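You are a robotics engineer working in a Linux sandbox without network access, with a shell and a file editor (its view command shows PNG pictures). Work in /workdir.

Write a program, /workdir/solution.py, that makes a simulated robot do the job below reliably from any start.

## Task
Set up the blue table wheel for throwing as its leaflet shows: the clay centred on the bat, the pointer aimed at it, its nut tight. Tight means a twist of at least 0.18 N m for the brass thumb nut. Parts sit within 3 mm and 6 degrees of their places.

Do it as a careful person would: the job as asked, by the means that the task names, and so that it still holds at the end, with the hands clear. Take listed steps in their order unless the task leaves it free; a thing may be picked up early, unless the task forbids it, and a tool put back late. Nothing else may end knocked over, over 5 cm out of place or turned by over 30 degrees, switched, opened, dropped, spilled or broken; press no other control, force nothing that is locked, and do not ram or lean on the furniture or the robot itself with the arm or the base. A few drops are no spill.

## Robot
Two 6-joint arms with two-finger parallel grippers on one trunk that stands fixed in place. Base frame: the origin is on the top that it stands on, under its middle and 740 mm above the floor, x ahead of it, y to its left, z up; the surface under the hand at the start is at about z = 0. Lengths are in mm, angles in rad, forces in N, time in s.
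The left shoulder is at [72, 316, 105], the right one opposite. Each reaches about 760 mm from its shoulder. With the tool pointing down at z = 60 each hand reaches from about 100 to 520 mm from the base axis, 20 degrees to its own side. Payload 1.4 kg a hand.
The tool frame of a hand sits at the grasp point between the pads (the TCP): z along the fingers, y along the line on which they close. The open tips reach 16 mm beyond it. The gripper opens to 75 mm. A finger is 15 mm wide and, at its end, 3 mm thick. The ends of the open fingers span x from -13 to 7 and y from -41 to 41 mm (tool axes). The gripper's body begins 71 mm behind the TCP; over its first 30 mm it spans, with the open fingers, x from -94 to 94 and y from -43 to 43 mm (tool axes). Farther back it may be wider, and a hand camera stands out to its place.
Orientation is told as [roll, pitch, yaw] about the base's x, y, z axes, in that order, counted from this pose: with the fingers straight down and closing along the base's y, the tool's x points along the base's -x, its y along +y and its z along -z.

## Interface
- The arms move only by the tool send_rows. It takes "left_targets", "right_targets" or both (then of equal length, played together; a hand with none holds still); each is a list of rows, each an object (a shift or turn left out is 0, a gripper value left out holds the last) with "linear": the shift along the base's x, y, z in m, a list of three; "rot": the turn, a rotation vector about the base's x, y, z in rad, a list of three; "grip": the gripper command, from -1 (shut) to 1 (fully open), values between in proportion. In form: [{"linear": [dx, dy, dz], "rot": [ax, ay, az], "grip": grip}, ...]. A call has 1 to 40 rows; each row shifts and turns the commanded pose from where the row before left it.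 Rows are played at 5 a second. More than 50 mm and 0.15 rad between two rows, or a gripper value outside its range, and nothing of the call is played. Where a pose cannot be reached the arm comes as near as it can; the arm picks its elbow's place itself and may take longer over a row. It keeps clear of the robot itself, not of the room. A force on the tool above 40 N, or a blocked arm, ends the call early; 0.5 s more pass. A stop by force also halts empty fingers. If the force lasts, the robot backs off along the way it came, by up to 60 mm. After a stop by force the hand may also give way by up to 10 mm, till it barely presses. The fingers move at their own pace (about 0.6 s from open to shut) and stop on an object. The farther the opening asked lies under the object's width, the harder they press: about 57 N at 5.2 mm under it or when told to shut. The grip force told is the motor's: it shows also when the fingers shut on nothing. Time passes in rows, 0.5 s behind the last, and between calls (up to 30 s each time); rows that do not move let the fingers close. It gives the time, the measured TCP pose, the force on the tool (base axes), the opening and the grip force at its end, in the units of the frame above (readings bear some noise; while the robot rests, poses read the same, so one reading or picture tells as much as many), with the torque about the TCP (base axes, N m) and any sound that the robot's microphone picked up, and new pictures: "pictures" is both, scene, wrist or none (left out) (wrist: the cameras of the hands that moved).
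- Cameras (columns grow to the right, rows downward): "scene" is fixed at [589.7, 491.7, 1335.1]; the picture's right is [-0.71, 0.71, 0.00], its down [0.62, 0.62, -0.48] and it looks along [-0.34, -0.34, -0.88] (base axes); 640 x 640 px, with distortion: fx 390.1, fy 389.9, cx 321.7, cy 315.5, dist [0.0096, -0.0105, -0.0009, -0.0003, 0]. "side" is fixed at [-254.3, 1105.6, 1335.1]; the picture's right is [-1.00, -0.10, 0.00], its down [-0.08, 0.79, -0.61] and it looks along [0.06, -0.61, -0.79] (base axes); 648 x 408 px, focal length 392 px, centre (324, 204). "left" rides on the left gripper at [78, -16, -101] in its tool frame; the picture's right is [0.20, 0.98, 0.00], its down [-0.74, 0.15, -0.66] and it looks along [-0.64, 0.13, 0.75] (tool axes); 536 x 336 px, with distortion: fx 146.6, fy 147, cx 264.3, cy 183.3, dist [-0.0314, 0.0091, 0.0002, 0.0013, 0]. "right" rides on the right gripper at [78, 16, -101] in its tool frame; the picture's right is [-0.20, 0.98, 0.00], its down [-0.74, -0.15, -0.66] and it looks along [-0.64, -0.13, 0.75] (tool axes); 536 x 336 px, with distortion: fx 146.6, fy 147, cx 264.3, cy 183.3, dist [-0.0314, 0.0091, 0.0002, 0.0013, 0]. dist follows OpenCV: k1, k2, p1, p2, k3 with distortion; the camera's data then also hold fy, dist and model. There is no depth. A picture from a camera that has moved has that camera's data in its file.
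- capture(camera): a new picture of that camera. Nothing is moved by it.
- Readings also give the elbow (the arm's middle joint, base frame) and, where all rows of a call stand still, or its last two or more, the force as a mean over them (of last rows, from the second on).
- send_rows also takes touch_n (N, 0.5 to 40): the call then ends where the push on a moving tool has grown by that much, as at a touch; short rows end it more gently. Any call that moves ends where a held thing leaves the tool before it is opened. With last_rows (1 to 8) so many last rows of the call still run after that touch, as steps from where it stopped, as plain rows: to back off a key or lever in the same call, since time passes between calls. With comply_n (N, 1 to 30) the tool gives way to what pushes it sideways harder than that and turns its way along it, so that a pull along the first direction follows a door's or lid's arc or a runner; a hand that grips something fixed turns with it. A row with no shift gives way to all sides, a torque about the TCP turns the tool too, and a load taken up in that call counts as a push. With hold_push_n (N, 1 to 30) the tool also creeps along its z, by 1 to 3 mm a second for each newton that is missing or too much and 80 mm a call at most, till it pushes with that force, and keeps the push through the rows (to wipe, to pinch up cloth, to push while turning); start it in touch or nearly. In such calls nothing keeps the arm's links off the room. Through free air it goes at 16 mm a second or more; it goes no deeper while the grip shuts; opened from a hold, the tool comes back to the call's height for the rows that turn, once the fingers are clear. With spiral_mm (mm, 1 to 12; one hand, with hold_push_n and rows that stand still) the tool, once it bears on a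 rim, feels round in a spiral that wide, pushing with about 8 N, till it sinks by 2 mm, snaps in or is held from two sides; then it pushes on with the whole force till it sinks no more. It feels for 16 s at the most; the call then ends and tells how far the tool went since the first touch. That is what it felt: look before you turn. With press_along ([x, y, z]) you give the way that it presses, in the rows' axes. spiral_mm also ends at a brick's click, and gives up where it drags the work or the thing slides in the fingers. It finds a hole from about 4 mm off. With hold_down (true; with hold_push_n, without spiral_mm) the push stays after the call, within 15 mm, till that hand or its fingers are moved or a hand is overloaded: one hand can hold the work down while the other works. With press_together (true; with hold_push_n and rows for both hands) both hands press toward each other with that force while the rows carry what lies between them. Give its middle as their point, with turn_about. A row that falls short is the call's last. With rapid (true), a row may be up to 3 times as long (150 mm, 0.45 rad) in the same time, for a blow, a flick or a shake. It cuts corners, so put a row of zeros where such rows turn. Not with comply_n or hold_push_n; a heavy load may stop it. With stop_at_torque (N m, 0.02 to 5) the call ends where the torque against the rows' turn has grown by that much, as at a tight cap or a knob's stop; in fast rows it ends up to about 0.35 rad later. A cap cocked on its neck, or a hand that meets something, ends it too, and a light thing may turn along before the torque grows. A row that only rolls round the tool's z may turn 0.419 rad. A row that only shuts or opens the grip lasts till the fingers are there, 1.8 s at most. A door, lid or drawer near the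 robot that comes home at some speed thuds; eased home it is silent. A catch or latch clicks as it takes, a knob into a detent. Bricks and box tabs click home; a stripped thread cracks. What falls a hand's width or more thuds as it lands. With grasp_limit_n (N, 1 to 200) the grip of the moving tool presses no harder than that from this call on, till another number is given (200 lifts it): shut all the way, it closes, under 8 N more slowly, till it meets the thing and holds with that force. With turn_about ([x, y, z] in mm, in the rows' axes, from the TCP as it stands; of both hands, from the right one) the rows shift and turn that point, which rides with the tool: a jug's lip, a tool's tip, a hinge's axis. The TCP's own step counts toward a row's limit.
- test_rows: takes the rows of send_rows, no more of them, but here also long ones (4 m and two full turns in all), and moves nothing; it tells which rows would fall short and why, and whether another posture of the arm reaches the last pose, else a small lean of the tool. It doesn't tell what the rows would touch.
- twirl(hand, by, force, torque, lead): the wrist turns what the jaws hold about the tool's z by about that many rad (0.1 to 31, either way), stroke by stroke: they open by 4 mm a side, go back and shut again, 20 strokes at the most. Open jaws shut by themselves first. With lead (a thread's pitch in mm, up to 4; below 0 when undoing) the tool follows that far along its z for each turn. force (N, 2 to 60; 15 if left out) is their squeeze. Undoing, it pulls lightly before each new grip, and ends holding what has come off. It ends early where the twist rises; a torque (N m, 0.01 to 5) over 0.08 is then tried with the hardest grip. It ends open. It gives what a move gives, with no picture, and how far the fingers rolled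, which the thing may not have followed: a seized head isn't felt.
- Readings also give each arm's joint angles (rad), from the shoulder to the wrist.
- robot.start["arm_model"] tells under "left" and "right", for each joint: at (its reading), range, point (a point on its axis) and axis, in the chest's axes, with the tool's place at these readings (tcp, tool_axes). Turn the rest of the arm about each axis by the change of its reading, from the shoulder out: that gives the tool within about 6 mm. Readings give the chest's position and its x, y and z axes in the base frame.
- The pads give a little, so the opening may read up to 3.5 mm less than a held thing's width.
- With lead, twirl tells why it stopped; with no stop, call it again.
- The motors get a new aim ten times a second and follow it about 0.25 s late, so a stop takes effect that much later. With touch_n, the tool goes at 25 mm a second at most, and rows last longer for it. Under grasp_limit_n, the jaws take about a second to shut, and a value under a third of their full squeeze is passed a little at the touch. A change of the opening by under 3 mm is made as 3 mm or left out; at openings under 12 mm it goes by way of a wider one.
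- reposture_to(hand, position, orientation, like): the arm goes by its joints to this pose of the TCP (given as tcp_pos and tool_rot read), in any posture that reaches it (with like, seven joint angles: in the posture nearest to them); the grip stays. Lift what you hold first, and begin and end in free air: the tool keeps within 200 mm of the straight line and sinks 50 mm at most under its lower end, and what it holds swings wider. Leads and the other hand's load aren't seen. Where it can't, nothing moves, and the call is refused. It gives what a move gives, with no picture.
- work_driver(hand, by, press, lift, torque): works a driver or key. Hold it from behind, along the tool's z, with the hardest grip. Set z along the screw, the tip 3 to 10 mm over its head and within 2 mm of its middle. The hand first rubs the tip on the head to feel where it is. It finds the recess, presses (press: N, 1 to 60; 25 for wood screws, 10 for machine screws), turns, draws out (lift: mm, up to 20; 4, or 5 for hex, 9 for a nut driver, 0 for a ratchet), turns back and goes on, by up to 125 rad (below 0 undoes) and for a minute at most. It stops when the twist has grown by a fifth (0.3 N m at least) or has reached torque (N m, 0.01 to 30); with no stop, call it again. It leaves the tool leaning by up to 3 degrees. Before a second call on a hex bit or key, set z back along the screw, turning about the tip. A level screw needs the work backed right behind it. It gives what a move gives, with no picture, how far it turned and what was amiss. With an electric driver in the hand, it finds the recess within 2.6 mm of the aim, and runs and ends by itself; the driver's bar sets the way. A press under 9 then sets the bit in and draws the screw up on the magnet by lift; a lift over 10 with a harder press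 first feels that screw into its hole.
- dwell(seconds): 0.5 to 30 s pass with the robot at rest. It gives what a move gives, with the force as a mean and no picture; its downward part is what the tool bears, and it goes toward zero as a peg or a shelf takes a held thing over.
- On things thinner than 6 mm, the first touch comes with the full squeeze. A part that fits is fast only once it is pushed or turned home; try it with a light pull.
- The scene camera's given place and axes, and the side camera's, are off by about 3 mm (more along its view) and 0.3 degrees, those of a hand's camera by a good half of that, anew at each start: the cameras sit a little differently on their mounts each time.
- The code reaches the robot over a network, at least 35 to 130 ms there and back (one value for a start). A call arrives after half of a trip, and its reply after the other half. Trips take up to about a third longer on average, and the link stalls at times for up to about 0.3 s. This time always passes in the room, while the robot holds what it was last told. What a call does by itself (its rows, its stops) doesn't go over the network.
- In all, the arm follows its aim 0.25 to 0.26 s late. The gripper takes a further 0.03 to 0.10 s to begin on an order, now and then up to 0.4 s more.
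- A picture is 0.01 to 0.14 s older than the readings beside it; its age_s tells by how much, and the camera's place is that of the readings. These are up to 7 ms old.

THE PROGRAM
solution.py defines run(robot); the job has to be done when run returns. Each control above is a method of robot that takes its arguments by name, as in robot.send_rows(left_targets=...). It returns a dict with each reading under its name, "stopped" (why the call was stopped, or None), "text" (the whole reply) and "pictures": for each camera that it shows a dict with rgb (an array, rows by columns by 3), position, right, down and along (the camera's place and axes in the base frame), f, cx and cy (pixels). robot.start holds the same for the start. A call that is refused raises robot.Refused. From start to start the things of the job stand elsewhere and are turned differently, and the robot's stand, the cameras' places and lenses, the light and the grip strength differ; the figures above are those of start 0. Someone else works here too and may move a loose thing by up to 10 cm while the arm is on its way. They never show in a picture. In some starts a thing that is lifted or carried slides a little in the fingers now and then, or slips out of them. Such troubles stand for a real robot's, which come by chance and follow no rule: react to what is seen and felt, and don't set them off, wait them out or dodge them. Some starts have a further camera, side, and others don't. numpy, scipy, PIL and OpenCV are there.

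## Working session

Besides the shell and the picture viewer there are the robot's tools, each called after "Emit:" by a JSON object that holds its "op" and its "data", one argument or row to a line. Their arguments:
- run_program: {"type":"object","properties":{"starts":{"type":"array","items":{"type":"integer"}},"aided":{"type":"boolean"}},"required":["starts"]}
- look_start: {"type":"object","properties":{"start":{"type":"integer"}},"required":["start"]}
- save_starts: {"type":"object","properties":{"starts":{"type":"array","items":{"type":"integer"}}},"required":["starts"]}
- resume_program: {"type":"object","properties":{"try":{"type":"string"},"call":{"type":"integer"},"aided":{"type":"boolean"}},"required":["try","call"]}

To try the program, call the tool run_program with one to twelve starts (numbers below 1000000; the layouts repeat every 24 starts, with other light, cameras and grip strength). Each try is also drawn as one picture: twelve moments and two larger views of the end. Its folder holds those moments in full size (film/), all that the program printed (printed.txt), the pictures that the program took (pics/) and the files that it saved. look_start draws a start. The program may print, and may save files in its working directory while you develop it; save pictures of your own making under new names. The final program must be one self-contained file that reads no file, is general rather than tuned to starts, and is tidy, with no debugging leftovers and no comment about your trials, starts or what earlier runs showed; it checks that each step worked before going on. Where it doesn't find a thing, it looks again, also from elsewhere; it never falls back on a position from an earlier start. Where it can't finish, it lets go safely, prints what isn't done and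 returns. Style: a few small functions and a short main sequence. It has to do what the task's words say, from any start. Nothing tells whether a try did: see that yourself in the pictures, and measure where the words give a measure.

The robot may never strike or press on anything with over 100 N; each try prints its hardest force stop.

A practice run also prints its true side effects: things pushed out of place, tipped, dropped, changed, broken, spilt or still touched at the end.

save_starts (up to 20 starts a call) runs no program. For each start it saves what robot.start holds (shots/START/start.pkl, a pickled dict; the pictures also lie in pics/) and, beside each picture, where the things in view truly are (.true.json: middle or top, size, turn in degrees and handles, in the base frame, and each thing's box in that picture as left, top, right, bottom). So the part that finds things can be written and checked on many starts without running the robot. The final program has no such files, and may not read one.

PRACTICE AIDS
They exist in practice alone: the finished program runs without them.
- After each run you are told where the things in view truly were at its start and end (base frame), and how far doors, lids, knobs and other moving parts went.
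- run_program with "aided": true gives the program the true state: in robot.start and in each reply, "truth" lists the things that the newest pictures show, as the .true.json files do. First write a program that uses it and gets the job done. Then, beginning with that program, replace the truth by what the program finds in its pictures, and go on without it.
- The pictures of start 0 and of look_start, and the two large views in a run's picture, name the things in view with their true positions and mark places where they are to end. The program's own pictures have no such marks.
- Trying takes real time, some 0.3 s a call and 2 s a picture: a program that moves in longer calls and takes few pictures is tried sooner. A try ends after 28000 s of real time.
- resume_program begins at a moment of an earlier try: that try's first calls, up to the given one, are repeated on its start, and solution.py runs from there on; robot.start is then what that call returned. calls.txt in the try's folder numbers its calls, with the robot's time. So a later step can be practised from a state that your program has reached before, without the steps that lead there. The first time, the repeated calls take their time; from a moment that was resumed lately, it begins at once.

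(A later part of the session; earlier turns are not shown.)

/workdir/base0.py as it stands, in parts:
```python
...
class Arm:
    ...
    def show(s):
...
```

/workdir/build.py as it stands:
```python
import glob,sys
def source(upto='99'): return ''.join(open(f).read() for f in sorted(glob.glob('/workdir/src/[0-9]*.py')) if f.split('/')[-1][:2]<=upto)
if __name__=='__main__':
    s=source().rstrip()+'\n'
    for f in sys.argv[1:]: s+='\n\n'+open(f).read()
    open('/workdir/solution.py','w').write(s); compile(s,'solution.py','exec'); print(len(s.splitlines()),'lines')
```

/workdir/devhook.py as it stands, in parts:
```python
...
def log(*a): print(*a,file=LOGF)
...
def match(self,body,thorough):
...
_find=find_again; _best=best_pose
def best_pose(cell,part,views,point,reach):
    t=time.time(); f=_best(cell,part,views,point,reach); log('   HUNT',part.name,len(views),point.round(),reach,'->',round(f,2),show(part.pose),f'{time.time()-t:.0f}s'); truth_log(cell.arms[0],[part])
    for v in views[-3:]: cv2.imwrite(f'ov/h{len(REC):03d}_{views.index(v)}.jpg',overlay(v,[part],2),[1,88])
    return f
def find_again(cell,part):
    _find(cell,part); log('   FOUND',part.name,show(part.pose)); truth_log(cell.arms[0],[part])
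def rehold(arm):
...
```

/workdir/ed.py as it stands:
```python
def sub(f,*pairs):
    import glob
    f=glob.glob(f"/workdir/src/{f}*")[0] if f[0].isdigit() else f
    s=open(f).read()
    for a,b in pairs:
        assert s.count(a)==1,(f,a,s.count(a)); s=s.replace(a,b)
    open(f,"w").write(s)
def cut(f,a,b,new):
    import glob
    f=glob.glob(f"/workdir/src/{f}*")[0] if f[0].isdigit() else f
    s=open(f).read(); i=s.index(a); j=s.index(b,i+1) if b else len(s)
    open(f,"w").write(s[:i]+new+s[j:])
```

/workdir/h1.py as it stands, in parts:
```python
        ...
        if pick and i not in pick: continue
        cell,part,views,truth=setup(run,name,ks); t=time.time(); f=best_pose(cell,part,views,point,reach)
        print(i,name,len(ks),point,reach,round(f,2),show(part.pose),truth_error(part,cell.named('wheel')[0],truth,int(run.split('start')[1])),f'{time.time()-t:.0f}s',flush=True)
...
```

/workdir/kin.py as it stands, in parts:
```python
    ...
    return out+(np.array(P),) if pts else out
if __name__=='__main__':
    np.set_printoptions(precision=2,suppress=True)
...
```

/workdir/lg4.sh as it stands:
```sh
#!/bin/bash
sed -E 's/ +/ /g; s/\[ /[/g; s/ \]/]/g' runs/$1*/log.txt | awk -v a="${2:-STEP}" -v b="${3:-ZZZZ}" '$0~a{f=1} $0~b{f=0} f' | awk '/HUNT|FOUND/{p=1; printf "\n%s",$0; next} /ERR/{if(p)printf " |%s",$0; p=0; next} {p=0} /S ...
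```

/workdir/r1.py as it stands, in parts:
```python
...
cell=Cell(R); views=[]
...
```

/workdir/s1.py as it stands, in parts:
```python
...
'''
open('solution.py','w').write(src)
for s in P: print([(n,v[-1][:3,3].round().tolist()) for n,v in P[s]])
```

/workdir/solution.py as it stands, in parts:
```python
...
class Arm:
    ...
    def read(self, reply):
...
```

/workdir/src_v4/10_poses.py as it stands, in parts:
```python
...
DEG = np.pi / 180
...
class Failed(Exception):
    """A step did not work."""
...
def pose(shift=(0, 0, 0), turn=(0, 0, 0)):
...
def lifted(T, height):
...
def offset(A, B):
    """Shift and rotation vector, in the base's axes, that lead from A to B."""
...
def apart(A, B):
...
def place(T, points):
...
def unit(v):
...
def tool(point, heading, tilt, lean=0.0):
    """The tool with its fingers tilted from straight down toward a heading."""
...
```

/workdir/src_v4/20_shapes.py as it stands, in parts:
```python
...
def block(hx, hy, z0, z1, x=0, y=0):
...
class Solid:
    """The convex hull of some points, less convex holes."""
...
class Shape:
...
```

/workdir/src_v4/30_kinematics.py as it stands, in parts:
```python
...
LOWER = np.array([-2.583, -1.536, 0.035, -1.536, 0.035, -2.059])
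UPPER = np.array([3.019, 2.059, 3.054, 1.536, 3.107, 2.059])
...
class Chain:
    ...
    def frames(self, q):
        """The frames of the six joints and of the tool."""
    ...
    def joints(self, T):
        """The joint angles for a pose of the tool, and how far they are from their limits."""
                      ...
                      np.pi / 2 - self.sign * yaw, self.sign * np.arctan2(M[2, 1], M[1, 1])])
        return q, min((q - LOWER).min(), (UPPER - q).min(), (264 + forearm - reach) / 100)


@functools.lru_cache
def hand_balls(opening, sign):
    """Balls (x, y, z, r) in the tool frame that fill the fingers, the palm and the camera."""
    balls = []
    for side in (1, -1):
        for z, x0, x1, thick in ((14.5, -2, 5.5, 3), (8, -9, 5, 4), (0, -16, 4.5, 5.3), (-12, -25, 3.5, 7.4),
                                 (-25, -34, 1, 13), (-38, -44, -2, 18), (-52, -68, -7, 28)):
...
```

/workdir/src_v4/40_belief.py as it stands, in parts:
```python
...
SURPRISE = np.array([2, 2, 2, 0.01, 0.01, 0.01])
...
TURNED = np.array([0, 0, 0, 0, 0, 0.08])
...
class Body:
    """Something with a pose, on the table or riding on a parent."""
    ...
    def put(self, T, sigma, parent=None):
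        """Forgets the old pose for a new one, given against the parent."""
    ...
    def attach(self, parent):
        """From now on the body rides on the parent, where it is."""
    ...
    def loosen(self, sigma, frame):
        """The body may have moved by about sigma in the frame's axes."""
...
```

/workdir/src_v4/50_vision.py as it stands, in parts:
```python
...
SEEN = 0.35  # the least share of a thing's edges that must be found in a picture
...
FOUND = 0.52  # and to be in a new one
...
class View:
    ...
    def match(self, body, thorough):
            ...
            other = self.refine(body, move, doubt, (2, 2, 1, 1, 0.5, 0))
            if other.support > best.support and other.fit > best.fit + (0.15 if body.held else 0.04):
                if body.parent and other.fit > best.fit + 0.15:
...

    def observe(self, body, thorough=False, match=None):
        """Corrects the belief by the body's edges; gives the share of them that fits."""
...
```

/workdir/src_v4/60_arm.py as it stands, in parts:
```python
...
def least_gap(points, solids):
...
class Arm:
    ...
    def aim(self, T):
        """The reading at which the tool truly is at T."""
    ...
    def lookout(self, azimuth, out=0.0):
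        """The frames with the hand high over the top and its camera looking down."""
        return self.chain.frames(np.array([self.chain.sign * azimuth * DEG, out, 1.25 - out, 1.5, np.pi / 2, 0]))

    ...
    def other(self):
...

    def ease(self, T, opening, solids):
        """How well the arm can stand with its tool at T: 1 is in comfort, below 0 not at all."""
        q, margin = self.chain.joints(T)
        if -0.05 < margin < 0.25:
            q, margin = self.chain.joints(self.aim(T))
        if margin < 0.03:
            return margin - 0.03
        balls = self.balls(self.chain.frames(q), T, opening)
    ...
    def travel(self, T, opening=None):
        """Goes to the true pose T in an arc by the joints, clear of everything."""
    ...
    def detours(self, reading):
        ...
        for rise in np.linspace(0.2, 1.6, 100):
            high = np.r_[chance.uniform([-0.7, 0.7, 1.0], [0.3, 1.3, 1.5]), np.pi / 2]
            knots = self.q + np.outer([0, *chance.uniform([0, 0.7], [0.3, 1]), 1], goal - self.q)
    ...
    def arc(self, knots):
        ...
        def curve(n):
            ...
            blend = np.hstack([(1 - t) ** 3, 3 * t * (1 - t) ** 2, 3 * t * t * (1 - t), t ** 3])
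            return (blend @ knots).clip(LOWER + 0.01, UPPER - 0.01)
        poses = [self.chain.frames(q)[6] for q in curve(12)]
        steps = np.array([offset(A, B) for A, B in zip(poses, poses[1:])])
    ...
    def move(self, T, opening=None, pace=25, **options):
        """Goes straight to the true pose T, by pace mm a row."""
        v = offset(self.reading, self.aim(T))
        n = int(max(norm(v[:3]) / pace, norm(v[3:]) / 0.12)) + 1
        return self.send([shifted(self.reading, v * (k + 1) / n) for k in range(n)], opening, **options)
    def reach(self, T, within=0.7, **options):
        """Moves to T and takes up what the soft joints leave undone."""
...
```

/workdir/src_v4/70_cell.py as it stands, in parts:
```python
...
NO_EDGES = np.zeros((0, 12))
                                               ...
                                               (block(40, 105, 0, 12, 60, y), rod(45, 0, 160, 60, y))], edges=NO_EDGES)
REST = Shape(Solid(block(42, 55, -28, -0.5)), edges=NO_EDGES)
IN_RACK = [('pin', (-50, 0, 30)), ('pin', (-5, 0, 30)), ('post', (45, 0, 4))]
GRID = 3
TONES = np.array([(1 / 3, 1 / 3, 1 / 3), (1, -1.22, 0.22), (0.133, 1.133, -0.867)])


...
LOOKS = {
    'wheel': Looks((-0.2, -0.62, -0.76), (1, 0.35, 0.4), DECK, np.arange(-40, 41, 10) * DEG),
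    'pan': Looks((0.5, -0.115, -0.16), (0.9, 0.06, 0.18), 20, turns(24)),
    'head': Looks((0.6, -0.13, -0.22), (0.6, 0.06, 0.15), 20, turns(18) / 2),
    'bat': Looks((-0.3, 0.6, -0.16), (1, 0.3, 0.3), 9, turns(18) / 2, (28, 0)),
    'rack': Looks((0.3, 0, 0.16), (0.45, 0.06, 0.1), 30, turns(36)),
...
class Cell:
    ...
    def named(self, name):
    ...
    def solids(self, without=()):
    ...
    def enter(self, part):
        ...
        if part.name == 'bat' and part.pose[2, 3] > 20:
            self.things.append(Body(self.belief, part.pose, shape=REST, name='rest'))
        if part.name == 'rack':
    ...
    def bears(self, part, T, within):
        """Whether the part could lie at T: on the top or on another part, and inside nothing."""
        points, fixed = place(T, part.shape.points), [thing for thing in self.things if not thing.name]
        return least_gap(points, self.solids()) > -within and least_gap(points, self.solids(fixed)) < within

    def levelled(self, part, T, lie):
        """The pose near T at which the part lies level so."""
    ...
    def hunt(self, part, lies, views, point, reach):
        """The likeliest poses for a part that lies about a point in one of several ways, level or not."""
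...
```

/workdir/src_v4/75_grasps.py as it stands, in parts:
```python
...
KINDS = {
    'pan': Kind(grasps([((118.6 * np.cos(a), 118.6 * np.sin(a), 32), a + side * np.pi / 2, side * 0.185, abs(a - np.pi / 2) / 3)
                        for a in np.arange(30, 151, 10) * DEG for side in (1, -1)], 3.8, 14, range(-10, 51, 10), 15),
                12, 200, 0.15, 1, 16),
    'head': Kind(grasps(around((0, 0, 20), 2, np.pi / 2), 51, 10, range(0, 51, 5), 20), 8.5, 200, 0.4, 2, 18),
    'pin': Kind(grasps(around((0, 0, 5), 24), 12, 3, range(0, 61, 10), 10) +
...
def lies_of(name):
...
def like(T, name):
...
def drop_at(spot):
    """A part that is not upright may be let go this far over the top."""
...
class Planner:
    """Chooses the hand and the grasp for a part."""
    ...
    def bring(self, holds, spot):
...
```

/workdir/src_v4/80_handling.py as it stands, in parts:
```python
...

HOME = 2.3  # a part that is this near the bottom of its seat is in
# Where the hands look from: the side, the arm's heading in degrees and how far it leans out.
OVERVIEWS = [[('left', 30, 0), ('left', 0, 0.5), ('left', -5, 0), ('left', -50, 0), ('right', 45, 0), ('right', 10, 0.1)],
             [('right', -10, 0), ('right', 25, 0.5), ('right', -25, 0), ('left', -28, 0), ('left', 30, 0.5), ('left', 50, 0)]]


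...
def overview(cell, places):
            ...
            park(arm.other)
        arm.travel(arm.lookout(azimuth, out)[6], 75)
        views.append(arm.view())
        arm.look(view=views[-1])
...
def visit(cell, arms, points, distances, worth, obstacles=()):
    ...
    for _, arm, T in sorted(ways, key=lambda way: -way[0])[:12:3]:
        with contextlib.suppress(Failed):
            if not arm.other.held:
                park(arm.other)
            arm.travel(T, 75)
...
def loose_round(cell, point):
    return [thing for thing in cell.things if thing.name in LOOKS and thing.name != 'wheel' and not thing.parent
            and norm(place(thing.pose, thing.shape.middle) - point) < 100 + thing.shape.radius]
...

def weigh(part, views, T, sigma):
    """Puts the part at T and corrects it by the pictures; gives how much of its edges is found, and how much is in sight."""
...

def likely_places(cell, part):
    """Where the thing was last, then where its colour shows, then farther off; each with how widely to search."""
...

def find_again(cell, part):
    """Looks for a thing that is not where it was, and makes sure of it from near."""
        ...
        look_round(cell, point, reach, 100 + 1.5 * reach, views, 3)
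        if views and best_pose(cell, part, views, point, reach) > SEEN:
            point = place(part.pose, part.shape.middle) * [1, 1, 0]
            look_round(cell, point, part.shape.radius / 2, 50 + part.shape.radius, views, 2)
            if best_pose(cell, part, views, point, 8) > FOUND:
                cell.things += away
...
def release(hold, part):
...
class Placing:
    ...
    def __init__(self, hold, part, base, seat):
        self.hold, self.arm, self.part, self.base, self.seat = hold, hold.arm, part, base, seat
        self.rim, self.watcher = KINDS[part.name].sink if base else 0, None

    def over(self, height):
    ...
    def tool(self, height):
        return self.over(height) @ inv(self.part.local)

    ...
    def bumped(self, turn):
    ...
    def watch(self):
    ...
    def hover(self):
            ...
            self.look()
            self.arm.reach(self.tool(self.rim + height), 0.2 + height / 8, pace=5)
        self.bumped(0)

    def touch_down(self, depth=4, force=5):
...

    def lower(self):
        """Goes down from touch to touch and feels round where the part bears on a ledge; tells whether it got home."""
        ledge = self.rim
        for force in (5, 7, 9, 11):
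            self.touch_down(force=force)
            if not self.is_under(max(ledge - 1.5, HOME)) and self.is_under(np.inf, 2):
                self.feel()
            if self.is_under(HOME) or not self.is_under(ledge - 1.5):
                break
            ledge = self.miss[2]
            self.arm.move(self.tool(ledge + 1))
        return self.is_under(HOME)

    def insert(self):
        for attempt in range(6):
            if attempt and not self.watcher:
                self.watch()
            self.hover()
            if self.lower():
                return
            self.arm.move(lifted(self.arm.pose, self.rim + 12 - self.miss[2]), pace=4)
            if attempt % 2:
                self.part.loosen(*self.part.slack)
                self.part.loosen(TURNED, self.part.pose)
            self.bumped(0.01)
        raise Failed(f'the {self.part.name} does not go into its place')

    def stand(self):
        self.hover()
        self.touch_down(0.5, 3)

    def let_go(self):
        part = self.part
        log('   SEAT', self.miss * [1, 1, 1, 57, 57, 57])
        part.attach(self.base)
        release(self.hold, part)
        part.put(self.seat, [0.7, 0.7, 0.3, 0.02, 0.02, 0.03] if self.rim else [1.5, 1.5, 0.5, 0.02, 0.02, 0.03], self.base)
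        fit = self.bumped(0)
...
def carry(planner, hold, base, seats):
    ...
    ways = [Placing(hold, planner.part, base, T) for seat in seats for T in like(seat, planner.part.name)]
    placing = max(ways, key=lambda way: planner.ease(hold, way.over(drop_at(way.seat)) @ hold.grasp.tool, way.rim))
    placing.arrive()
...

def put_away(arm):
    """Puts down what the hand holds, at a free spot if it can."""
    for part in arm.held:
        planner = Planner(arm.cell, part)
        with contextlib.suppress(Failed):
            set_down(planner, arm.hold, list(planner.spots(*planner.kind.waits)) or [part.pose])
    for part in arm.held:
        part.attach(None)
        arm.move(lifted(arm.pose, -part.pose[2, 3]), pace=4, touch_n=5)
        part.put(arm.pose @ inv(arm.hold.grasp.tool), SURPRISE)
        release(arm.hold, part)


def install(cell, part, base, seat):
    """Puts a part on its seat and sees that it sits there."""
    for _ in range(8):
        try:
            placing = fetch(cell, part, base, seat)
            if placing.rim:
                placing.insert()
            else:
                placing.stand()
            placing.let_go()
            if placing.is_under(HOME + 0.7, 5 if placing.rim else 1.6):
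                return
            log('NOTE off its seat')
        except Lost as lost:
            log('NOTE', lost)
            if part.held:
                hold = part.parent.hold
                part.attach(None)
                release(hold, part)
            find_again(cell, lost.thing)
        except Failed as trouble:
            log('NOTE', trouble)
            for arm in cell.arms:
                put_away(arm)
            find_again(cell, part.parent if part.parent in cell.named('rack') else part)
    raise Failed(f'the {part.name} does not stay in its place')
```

```bash
cd /workdir && cat > e1.py <<'E'
from ed import *
sub('60',
("np.array([self.chain.sign * azimuth * DEG, out, 1.25 - out, 1.5, np.pi / 2, 0])","np.array([self.chain.sign * azimuth * DEG, out, 1.35 - out, 1.4, np.pi / 2, 0])"),
("[0.3, 1.3, 1.5]","[0.3, 1.3, 1.4]"),
("""            return (blend @ knots).clip(LOWER + 0.01, UPPER - 0.01)
""","""            return (blend @ knots).clip(np.minimum(LOWER + 0.13, ends.min(0)), np.maximum(UPPER - 0.13, ends.max(0)))
        ends = knots[::3].clip(LOWER + 0.02, UPPER - 0.02)
"""),
("""    def ease(self, T, opening, solids):
        \"\"\"How well the arm can stand with its tool at T: 1 is in comfort, below 0 not at all.\"\"\"
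        q, margin = self.chain.joints(T)
        if -0.05 < margin < 0.25:
            q, margin = self.chain.joints(self.aim(T))
        if margin < 0.03:
""","""    def posture(self, T):
        \"\"\"The joint angles for a true pose, and how far they and their readings are from the limits.\"\"\"
        q, margin = self.chain.joints(T)
        return q, min(margin + 0.02, self.chain.joints(self.aim(T))[1]) if -0.02 < margin < 0.25 else margin

    def ease(self, T, opening, solids):
        \"\"\"How well the arm can stand with its tool at T: 1 is in comfort, below 0 not at all.\"\"\"
        q, margin = self.posture(T)
        if margin < 0.03:
"""),
("""        \"\"\"Goes straight to the true pose T, by pace mm a row.\"\"\"
        v = offset(self.reading, self.aim(T))
""","""        \"\"\"Goes straight to the true pose T, by pace mm a row.\"\"\"
        v = offset(self.reading, self.chain.within_range(self.aim(self.chain.within_range(T))))
"""))
sub('30',
("""(264 + forearm - reach) / 100)
""","""(264 + forearm - reach) / 100)

    def within_range(self, T):
        \"\"\"The pose at T's place that is turned just so far that no joint comes to its stop.\"\"\"
        for _ in range(3):
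            near = self.frames(self.joints(T)[0].clip(LOWER + 0.005, UPPER - 0.005))[6]
            T = pose(T[:3, 3] - near[:3, 3]) @ near
        return T
"""))
sub('50',("if other.support > best.support and","if other.support > best.support + 18 * body.held and"))
sub('70',
("REST = Shape(Solid(block(42, 55, -28, -0.5)), edges=NO_EDGES)","REST = Shape(*[Solid(block(55, 6, -28, 0, y=y)) for y in (36, -36)], Solid(block(6, 30, -28, -18)))"),
("Body(self.belief, part.pose, shape=REST, name='rest')","Body(self.belief, part.pose, [2, 2, 0.5, 0.005, 0.005, 0.05], shape=REST, name='rest')"),
("""        return least_gap(points, self.solids()) > -within and least_gap(points, self.solids(fixed)) < within
""","""        return (points[:, 0].max() < FAR_EDGE and least_gap(points, self.solids()) > -within
                and least_gap(points, self.solids(fixed)) < within)
"""),
("GRID = 3\n","GRID = 3\nFAR_EDGE = 750\n"))
sub('80',
("""        arm.travel(arm.lookout(azimuth, out)[6], 75)
""","""        with contextlib.suppress(Failed):
            arm.travel(arm.lookout(azimuth, out)[6], 75)
"""),
("if thing.name in LOOKS and thing.name != 'wheel' and not thing.parent","if thing.name not in ('', 'wheel') and not thing.parent"))
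cut('80',"def weigh(","def likely_places(",'''def weigh(part, views, T, sigma, parent):
    """Puts the part at T and corrects it by the pictures; gives how much of its edges is found, and how much is in sight."""
    part.put(T, 1e-3 * np.ones(6), parent)
    part.loosen(sigma, pose(place(part.pose, part.shape.middle)))
    for view in views[::-1]:
        view.observe(part, not parent)
    matches = [view.match(part, False) for view in views]
    return sum(match.support for match in matches), sum(match.support / (match.fit + 0.01) + 1 for match in matches)


def suspects(cell, part, views, point, reach, seats):
    """Where the part may be: how much likelier that is than a leaning pose, then the pose, its sigma and its parent."""
    for base, seat in seats:
        if norm((place(base.pose @ seat, part.shape.middle) - point)[:2]) < 2.5 * reach:
            yield 0.15, (seat, SEATED, base)
    for T, lie in cell.hunt(part, lies_of(part.name), views, point, reach)[:5]:
        yield 0.06, (cell.levelled(part, T, lie), [3, 3, 0.4, 0.004, 0.004, 0.1], None)
        yield 0.0, (T, [3, 3, 3, 0.06, 0.06, 0.1], None)


def best_pose(cell, part, views, point, reach, seats):
    """Puts the part at the pose about a point that the pictures bear out best; gives the share of its edges that fits."""
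    belief, best = cell.belief, (0, 0, None)
    mean, cov = belief.mean, belief.cov
    for bonus, where in list(suspects(cell, part, views, point, reach, seats)):
        belief.mean, belief.cov = mean.copy(), cov.copy()
        found, shown = weigh(part, views, *where)
        log('      try', bonus, show(part.pose), round(found), round(found / shown, 2), cell.bears(part, part.pose, 5))
        if found > 0.7 * shown or cell.bears(part, part.pose, 5):
            best = max(best, (found + (bonus - SEEN) * shown, found / shown, where), key=lambda b: b[0])
    belief.mean, belief.cov = mean, cov
    if best[2]:
        weigh(part, views, *best[2])
    return best[1]


''')
sub('80',
("def find_again(cell, part):","def find_again(cell, part, seats=()):"),
("best_pose(cell, part, views, point, reach) > SEEN","best_pose(cell, part, views, point, reach, seats) > SEEN"),
("best_pose(cell, part, views, point, 8) > FOUND","best_pose(cell, part, views, point, 8, seats) > FOUND"),
("HOME = 2.3  # a part that is this near the bottom of its seat is in\n","""HOME = 2.3  # a part that is this near the bottom of its seat is in
SEATED = np.array([0.7, 0.7, 0.3, 0.02, 0.02, 0.03])
# How far short of its seat and aside a part lands, try by try. As it presses, the soft wrist slides it ahead.
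LANDINGS = [(0, 0), (0, 0), (2.7, 0), (2.7, -1), (0, 0), (3.5, 1.2), (3.5, -2), (0, 0), (2, 0), (2.7, 2.2)]
"""),
("self.rim, self.watcher = KINDS[part.name].sink if base else 0, None","self.rim, self.watcher, self.lead = KINDS[part.name].sink if base else 0, None, np.zeros(3)"),
("        return self.over(height) @ inv(self.part.local)","        return pose(self.lead) @ self.over(height) @ inv(self.part.local)"),
("""            self.arm.reach(self.tool(self.rim + height), 0.2 + height / 8, pace=5)
""","""            if self.arm.posture(self.tool(self.rim))[1] < -0.03:
                raise Failed(f'the {self.part.name} has turned too far in the fingers')
            self.arm.reach(self.tool(self.rim + height), 0.2 + height / 8, pace=5, touch_n=15)
"""))
cut('80',"    def lower(self):","    def stand(self):",'''    def lower(self):
        """Goes down from touch to touch and feels round where the part bears on a ledge; tells whether it got in."""
        ledge = self.rim
        for force in (5, 7, 9, 11):
            self.touch_down(force=force + 2 * self.lead.any())
            if not self.is_under(max(ledge - 1.5, HOME)) and self.is_under(np.inf, 2) and not self.lead.any():
                self.feel()
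            self.lead = np.zeros(3)
            if self.is_under(HOME) or not self.is_under(ledge - 1.5):
                break
            ledge = self.miss[2]
            self.arm.move(self.tool(ledge + 1))
        return self.is_under(max(HOME, 0.4 * self.rim))

    def insert(self):
        ahead = unit((self.arm.pose[:3, 3] - self.arm.frames[3][:3, 3]) * [1, 1, 0])
        for attempt, (short, aside) in enumerate(LANDINGS[2:] if self.part.name == 'post' else LANDINGS[:-2]):
            if attempt and not self.watcher:
                self.watch()
            self.lead = aside * np.cross(Z, ahead) - short * ahead
            self.hover()
            if self.lower():
                return
            self.arm.move(lifted(self.arm.pose, self.rim + 12 - self.miss[2]), pace=4)
            if attempt % 2:
                self.part.loosen(*self.part.slack)
                self.part.loosen(TURNED, self.part.pose)
            self.bumped(0.01)
        raise Failed(f'the {self.part.name} does not go into its place')

''')
sub('80',
("""        part = self.part
        log('   SEAT'""","""        part, fall = self.part, max(self.miss[2] - HOME, 0)
        log('   SEAT'"""),
("part.put(self.seat, [0.7, 0.7, 0.3, 0.02, 0.02, 0.03] if self.rim else [1.5, 1.5, 0.5, 0.02, 0.02, 0.03], self.base)",
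 "part.put(self.seat, SEATED + ([0, 0, fall / 2, 0, 0, 0] if self.rim else [0.8, 0.8, 0.2, 0, 0, 0]), self.base)"),
("planner.ease(hold, way.over(drop_at(way.seat)) @ hold.grasp.tool, way.rim)","planner.ease(hold, way.tool(drop_at(way.seat)), way.rim)"))
cut('80',"def put_away(arm):",None,'''def put_away(arm):
    """Puts down what the hand holds, at a free spot if it can."""
    for part in arm.held:
        planner, hold = Planner(arm.cell, part), arm.hold._replace(grasp=arm.hold.grasp._replace(tool=inv(part.local)))
        spots = [spot for spot in planner.spots(*planner.kind.waits) if planner.bring([hold], spot)]
        with contextlib.suppress(Failed):
            set_down(planner, hold, spots or list(planner.spots(hold.grasp.lie)) or [part.pose])
    for part in arm.held:
        local = part.local
        part.attach(None)
        arm.move(lifted(arm.pose, -part.pose[2, 3]), pace=4, touch_n=5)
        part.put(arm.pose @ local, SURPRISE)
        release(arm.hold, part)


def sits(part, base, seat):
    """Whether the part is on its seat; one that fell into it rides on the base from then on."""
    seat = min(like(seat, part.name), key=lambda T: apart(base.pose @ T, part.pose))
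    miss = offset(base.pose @ seat, part.pose)
    proud = place(part.pose, part.shape.points)[:, 2].max() - place(base.pose @ seat, part.shape.points)[:, 2].max()
    if norm(miss[:2]) > (5 if KINDS[part.name].sink else 1.6) or miss[2] > 3 or proud > 5 or norm(miss[3:]) > 0.2:
        log('NOTE off its seat', miss * [1, 1, 1, 57, 57, 57], round(proud, 1))
        return False
    if part.parent is not base:
        part.put(seat, SEATED, base)
    return True


def install(cell, part, base, seat):
    """Puts a part on its seat and sees that it sits there."""
    seats = [(base, seat)] + [(part.parent, part.T)] * bool(part.parent)
    for _ in range(8):
        try:
            placing = fetch(cell, part, base, seat)
            if placing.rim:
                placing.insert()
            else:
                placing.stand()
            placing.let_go()
        except Lost as lost:
            log('NOTE', lost)
            if part.held:
                hold = part.parent.hold
                part.attach(None)
                release(hold, part)
            find_again(cell, lost.thing, seats * (lost.thing is part))
        except Failed as trouble:
            log('NOTE', trouble)
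            for arm in cell.arms:
                put_away(arm)
            find_again(cell, *((part.parent,) if part.parent in cell.named('rack') else (part, seats)))
        if sits(part, base, seat):
            return
    raise Failed(f'the {part.name} does not stay in its place')
''')
sub('devhook.py',("def best_pose(cell,part,views,point,reach):\n    t=time.time(); f=_best(cell,part,views,point,reach)","def best_pose(cell,part,views,point,reach,seats):\n    t=time.time(); f=_best(cell,part,views,point,reach,seats)"),
("def find_again(cell,part):\n    _find(cell,part)","def find_again(cell,part,seats=()):\n    _find(cell,part,seats)"))
sub('h1.py',("f=best_pose(cell,part,views,point,reach)","f=best_pose(cell,part,views,point,reach,[(h,pose((0,y,20))) for h in cell.named('head') for y in (58.1,-58.1) if name=='pin' and all(norm(p.local[:3,3]-(0,y,20))>9 for p in cell.named('pin'))])"))
E
python e1.py && python build.py devhook.py && (python t7.py 0 2 3 5 6 7 8 13 15 16 17 > t7.out &) ; ./lg4.sh 032_start77 | head -40; python h1.py 032_start77 0 1 2 3 -v | cut -c1-150
```

```text
1882 lines

STEP first pan half
PLAN pan left 0.84 False [37.5 113.2 34.9 28.3 168.7 -18.2]
STEP second pan half
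PLAN pan left 0.7 False [-62.5 101.6 35.3 -42. 142.3 -3.]
STEP head
PLAN head left 1.0 False [0. 3.2 27.5 116.4 116.4 -20.5]
STEP first pin
PLAN pin left 0.75 False [-1.4 5.2 18.8 88.3 115. -32.1]
STEP second pin
PLAN pin right 0.83 False [-3.6 0. 19.4 0. 150. 0.]
NOTE the pin does not go into its place
 HUNT pin 3 [362. 69. 0.] 50 -> 0.68 [365.3 68. 120. -4.9 89.9 4.9] 10s | ERR pin [0.5 0.1 -0.2 90.1 90.]
 HUNT pin 5 [364. 68. 0.] 8 -> 0.6 [365.2 73.2 119.7 -14.2 89.2 14.2] 10s | ERR pin [-0.7 4.8 -0.5 90.1 90.]
 FOUND pin [365.2 73.2 119.7 -14.2 89.2 14.2] | ERR pin [-0.7 4.8 -0.5 90.1 90.]
PLAN pin left 0.25 True [-11.6 0. 5.5 -90. 0. -155.9]
NOTE neither hand can take the pin to its place
 HUNT pin 3 [281. -100. 0.] 50 -> 0.65 [316.4 -167. 5.9 -28. 86.8 28.] 9s | ERR pin [0.3 -0.8 -0.8 90. 90.]
 HUNT pin 5 [316. -168. 0.] 8 -> 0.43 [317.6 -167.7 5.9 -24.2 87.6 24.2] 7s | ERR pin [-58.5 1.5 -0.7 90. 90.]
 HUNT pin 3 [281. -100. 0.] 110 -> 0.68 [376.1 -171.8 5.9 -6.7 89.8 6.7] 9s | ERR pin [-0.6 -2.5 -1. 90.1 90.]
 HUNT pin 5 [375. -172. 0.] 8 -> 0.61 [376.6 -170.4 5.9 2.2 90. -2.2] 7s | ERR pin [-0.1 -1.1 -1. 90.1 90.]
 FOUND pin [376.6 -170.4 5.9 2.2 90. -2.2] | ERR pin [-0.1 -1.1 -1. 90.1 90.]
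PLAN pin right 0.69 False [-12.2 0. 11.4 0. 95. 0.]
NOTE the pin is not where it was put
 HUNT pin 3 [383. 78. 0.] 50 -> 0.57 [390.1 76.8 119.3 -120.5 13.6 120.5] 8s | ERR pin [5.9 -1.9 6.1 89.9 0.]
 HUNT pin 5 [391. 77. 0.] 8 -> 0.61 [391.2 78.4 119.3 123.1 8.6 -123.1] 9s | ERR pin [7. -0.1 6.1 89.9 0.]
 FOUND pin [391.2 78.4 119.3 123.1 8.6 -123.1] | ERR pin [7. -0.1 6.1 89.9 0.]
PLAN pin left 0.29 False [-11. -0. 15.6 -171.7 0. -54.1]
STEP bat
PLAN bat right 0.61 True [-69.5 -2.1 18.5 -122. 122. 10.7]
PLAN bat left 0.98 False [-69.5 2.6 18.8 119.3 119.3 -15.7]
NOTE the bat does not go into its place
 HUNT bat 3 [382. 355. 0.] 50 -> 0.86 [383.1 357. -0.2 0.1 -0.1 -0.2] 6s | ERR bat [0.2 2.6 -0.4 0.2 0.]
 HUNT bat 5 [383. 357. 0.] 8 -> 0.87 [383.1 354.6 -0. -0. -0.1 -0.4] 6s | ERR bat [0.2 0.2 -0.3 0.1 0.]
 FOUND bat [383.1 354.6 -0. -0. -0.1 -0.4] | ERR bat [0.2 0.2 -0.3 0.1 0.]
PLAN bat left 0.53 False [-69.5 3.2 19. 116.4 116.4 -20.5]
NOTE off its seat
PLAN bat left 0.92 False [-69.5 3.8 19. 113.4 113.4 -25.1]
NOTE the bat does not go into its place
 HUNT bat 3 [360. 362. -0.] 50 -> 0.86 [344.4 351.8 -0.2 -0. -0.1 17.] 7s | ERR bat [-0.4 -0.3 -0.7 0.1 0.]
      try 0.15 [375.7  75.4 114.2   0.2  -0.1  -1.9] 15 0.47 True
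      try 0.06 [366.   69.3 119.7 -10.7  89.5  10.7] 49 0.66 True
      try 0.0 [366.   69.2 120.6 -11.9  87.8  10.5] 50 0.67 True
      try 0.06 [366.1  68.9 119.7  -6.5  89.8   6.5] 51 0.67 True
      try 0.0 [365.5  68.9 121.   -5.4  91.3   4.8] 51 0.67 True
      try 0.06 [394.8   5.3  62.5   0.    0.    1.6] 5 0.26 True
      try 0.0 [396.5   4.9  68.4   0.9   0.5   1.5] 8 0.36 True
      try 0.06 [356.4  71.2 119.7 -63.1  73.   63.1] 34 0.55 True
      try 0.0 [355.8  72.4 126.3 -60.9  73.1  59.8] 32 0.5 False
      try 0.06 [394.5   6.4  64.5   0.    0.   61.1] 4 0.25 True
      try 0.0 [394.5   6.3  68.3   0.3  -2.1  61.1] 4 0.22 True
0 pin 3 [362.  69.   0.] 50 0.67 [366.1  68.9 119.7  -6.5  89.8   6.5] [ 1.4  1.5 -0.5 90.1 90. ] 11s
      try 0.15 [375.5  77.4 114.3   0.4   0.1  -1.8] 35 0.49 True
      try 0.06 [363.5  72.2 119.9   2.8  90.   -2.8] 75 0.53 True
      try 0.0 [363.6  72.6 119.9  -1.8  89.8   1.8] 86 0.6 True
      try 0.06 [363.7  72.9 119.6   5.8  89.9  -5.8] 75 0.54 True
      try 0.0 [363.5  72.5 119.8  -3.5  89.5   2.2] 85 0.6 True
      try 0.06 [364.9  73.8 119.8 -10.6  89.5  10.6] 87 0.6 True
      try 0.0 [363.9  72.4 119.4 -11.8  88.6  12.3] 86 0.59 True
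      try 0.06 [ 362.7   73.   119.9 -124.9    5.1  124.9] 54 0.49 True
      try 0.0 [ 362.4   73.4  121.7 -120.6    3.8  127. ] 57 0.51 True
      try 0.06 [ 362.9   73.3  119.8 -125.3    4.3  125.3] 54 0.5 True
      try 0.0 [ 362.5   74.   120.8 -125.     2.9  126.5] 60 0.54 True
1 pin 5 [364.  68.   0.] 8 0.6 [364.9  73.8 119.8 -10.6  89.5  10.6] [-0.2  4.8 -0.3 90.1 90. ] 12s
      try 0.06 [ 316.9 -167.1    5.9  -24.9   87.5   24.9] 47 0.64 True
      try 0.0 [ 316.9 -167.1    5.4  -23.6   86.7   26.6] 48 0.65 True
      try 0.06 [ 317.  -167.2    5.9  -23.9   87.7   23.9] 48 0.65 True
      try 0.0 [ 317.3 -167.3    5.2  -26.2   88.    22.3] 47 0.64 True
      try 0.06 [ 314.6 -167.1    6.1  120.6   13.3 -120.6] 40 0.65 True
      try 0.0 [ 315.1 -166.8    6.9  124.2   15.4 -117.5] 41 0.65 True
      try 0.06 [ 314.6 -166.     6.   119.4   15.4 -119.4] 40 0.64 True
      try 0.0 [ 314.6 -166.9    7.6  121.4   14.7 -118.8] 40 0.64 True
      try 0.06 [ 317.  -166.9    5.9  -26.    87.2   26.1] 47 0.64 True
      try 0.0 [ 317.1 -166.9    5.3  -26.6   84.4   25.7] 49 0.67 True
2 pin 3 [ 281. -100.    0.] 50 0.65 [ 317.  -167.2    5.9  -23.9   87.7   23.9] [ 1.  -0.9 -0.8 90.  90. ] 10s
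      try 0.06 [ 317.3 -167.3    5.9  -24.6   87.5   24.6] 66 0.44 True
      try 0.0 [ 317.4 -167.3    5.   -24.    85.6   26.2] 68 0.45 True
      try 0.06 [ 314.5 -167.1    6.1  120.5   13.5 -120.5] 53 0.46 True
      try 0.0 [ 314.4 -167.2    7.1  120.5   13.7 -120.9] 54 0.46 True
      try 0.06 [ 314.5 -156.4    6.9  -32.1   85.8   32.1] 53 0.35 True
      try 0.0 [ 314.1 -156.7   12.5  -31.1   83.6   33.1] 55 0.37 False
      try 0.06 [ 315.4 -167.1    6.1  119.9   14.6 -119.9] 52 0.44 True
      try 0.0 [ 315.4 -167.     6.8  122.3   14.1 -118. ] 53 0.45 True
      try 0.06 [ 317.2 -167.3    5.9  -25.    87.4   25. ] 66 0.43 True
      try 0.0 [ 317.4 -167.2    4.9  -24.9   85.3   25.8] 69 0.46 True
3 pin 5 [ 316. -168.    0.] 8 0.44 [ 317.3 -167.3    5.9  -24.6   87.5   24.6] [ 1.1 -1.2 -0.8 90.  90. ] 9s
```

```bash
cd /workdir && python h1.py 032_start77 6 7 -v | cut -c1-150; cat t7.out
```

```text
      try 0.15 [385.9  77.  113.9   0.4  -0.2   0.8] 24 0.7 True
      try 0.06 [ 390.4   78.5  119.3  120.8   12.9 -120.8] 31 0.6 True
      try 0.0 [ 391.3   78.1  115.3  119.1    8.2 -123.9] 20 0.57 True
      try 0.06 [ 390.6   78.4  119.3  121.7   11.3 -121.7] 30 0.6 True
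      try 0.0 [ 391.4   78.1  115.8  120.6    9.  -125. ] 20 0.57 True
      try 0.06 [ 390.6   75.6  119.4 -120.5   13.5  120.5] 29 0.56 True
      try 0.0 [ 390.9   75.9  117.4 -120.8   14.8  120.3] 23 0.51 True
      try 0.06 [386.4  77.2 113.5  -0.   -0.   28.3] 17 0.65 True
      try 0.0 [386.3  77.2 112.6  -0.8   0.8  28.6] 13 0.55 True
      try 0.06 [388.6  80.9 119.3  94.3  48.9 -94.3] 31 0.55 True
      try 0.0 [388.9  81.  115.9  96.7  46.  -96.7] 24 0.56 True
6 pin 3 [383.  78.   0.] 50 0.7 [385.9  77.  113.9   0.4  -0.2   0.8] [ 0.6 -1.2 -0.3  0.5  0. ] 12s
      try 0.15 [385.6  77.7 114.3  -0.1  -0.4   1.1] 56 0.78 True
      try 0.06 [ 390.    79.9  119.5  117.3   19.1 -117.3] 58 0.59 True
      try 0.0 [ 391.1   79.   114.6  122.5   10.8 -123.5] 34 0.54 True
      try 0.06 [ 389.6   80.4  119.4  113.6   25.  -113.6] 58 0.6 True
      try 0.0 [ 389.4   80.6  118.7  112.4   25.4 -113.4] 56 0.61 True
      try 0.06 [384.8  78.8 113.7  -0.   -0.  123.5] 40 0.77 True
      try 0.0 [385.4  78.6 114.6  -0.8  -2.  123.3] 61 0.81 True
      try 0.06 [384.8  78.8 113.7   0.   -0.    9. ] 39 0.76 True
      try 0.0 [385.4  78.5 114.5   0.1  -3.8   9.2] 61 0.82 True
      try 0.06 [384.8  78.9 113.7  -0.   -0.  175.8] 39 0.75 True
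      try 0.0 [385.5  78.7 114.5  -3.7  -1.8 175.3] 61 0.82 True
7 pin 5 [391.  77.   0.] 8 0.78 [385.6  77.7 114.3  -0.1  -0.4   1.1] [ 0.4 -0.7  0.1  0.4  0. ] 8s
0 wy230 |pan l0.90 |pan l0.64 |head l0.63 |pin l0.83 |pin l0.75 |bat l0.50 |ball l0.96 |post r0.80 |poin l0.53 via[358,489] l0.88 |nut l0.88 |l t40 95 |aim l0.52
2 wy130 |pan l0.84 |pan l0.70 |head l1.00 |pin r0.67 |pin r0.83 |bat r0.86 |ball r0.79 |post r0.84 |poin l0.58 |nut r0.79 |l t50 95 |aim l0.52
3 wy130 |pan l0.84 |pan l0.70 |head l1.00 |pin r0.67 |pin r0.83 |bat r0.86 |ball r0.79 |post r0.84 |poin l0.58 |nut r0.79 |l t50 95 |aim l0.52
5 wy130 |pan l0.84 |pan l0.70 |head r0.83 |pin l0.75 |pin r0.83 |bat r0.61 via[ 280,-105] l1.00 |ball l0.79 |post r0.84 |poin l0.29 via[419,328] l0.83 |nut r0.79 |l t50 95 |aim l0.52
6 wy130 |pan l0.84 |pan l0.70 |head l1.00 |pin r0.67 |pin r0.83 |bat r0.86 |ball r0.79 |post r0.84 |poin l0.48 via[362,377] l0.83 |nut r0.79 |l t50 95 |aim l0.52
7 wy130 |pan l0.84 |pan l0.70 |head l1.00 |pin r0.67 |pin r0.83 |bat r0.86 |ball r0.79 |post r0.84 |poin l0.48 via[328,459] l0.83 |nut r0.79 |l t50 95 |aim l0.52
8 wy130 |pan l0.84 |pan l0.70 |head l1.00 |pin r0.67 |pin r0.83 |bat r0.86 |ball r0.79 |post r0.84 |poin l0.40 via[328,459] l0.83 |nut r0.79 |l t50 95 |aim l0.52
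13 wy130 |pan l0.84 |pan l0.70 |head l1.00 |pin r0.67 |pin r0.83 |bat r0.65 via[ 280,-105] l1.00 |ball l0.79 |post r0.84 |poin l0.17 via[380,306] l0.67 |nut r0.79 |l t50 95 |aim l0.52
15 no truth for ['rack']
16 wy130 |pan l0.84 |pan l0.70 |head r0.83 |pin r0.67 |pin r0.83 |bat r0.86 |ball l0.88 |post r0.84 |poin l0.42 |nut r0.79 |l t50 95 |aim l0.52
17 wy130 |pan l0.84 |pan l0.70 |head r0.83 |pin r0.67 |pin r0.83 |bat r0.86 |ball r0.79 |post r0.84 |poin l0.40 via[328,459] l0.83 |nut r0.79 |l t50 95 |aim l0.52
```

```bash
cd /workdir && cat > build.py <<'E'
import glob,sys,re
def source(upto='99'): return ''.join(open(f).read() for f in sorted(glob.glob('/workdir/src/[0-9]*.py')) if f.split('/')[-1][:2]<=upto)
if __name__=='__main__':
    s=source().rstrip()+'\n'
    if not sys.argv[1:]:
        s=s.replace("except Failed as trouble:\n            log('NOTE', trouble)\n","except Failed:\n")
        s=re.sub(r'(?m)^ *log\(.*\n','',s)
    for f in sys.argv[1:]: s+='\n\n'+open(f).read()
    open('/workdir/solution.py','w').write(s); compile(s,'solution.py','exec'); print(len(s.splitlines()),'lines')
E
python build.py devhook.py; df -h /workdir | tail -1; du -sh runs
```

```text
1882 lines
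/dev/vda        252G  4.0G   78G   5% /
2.3G	runs
```

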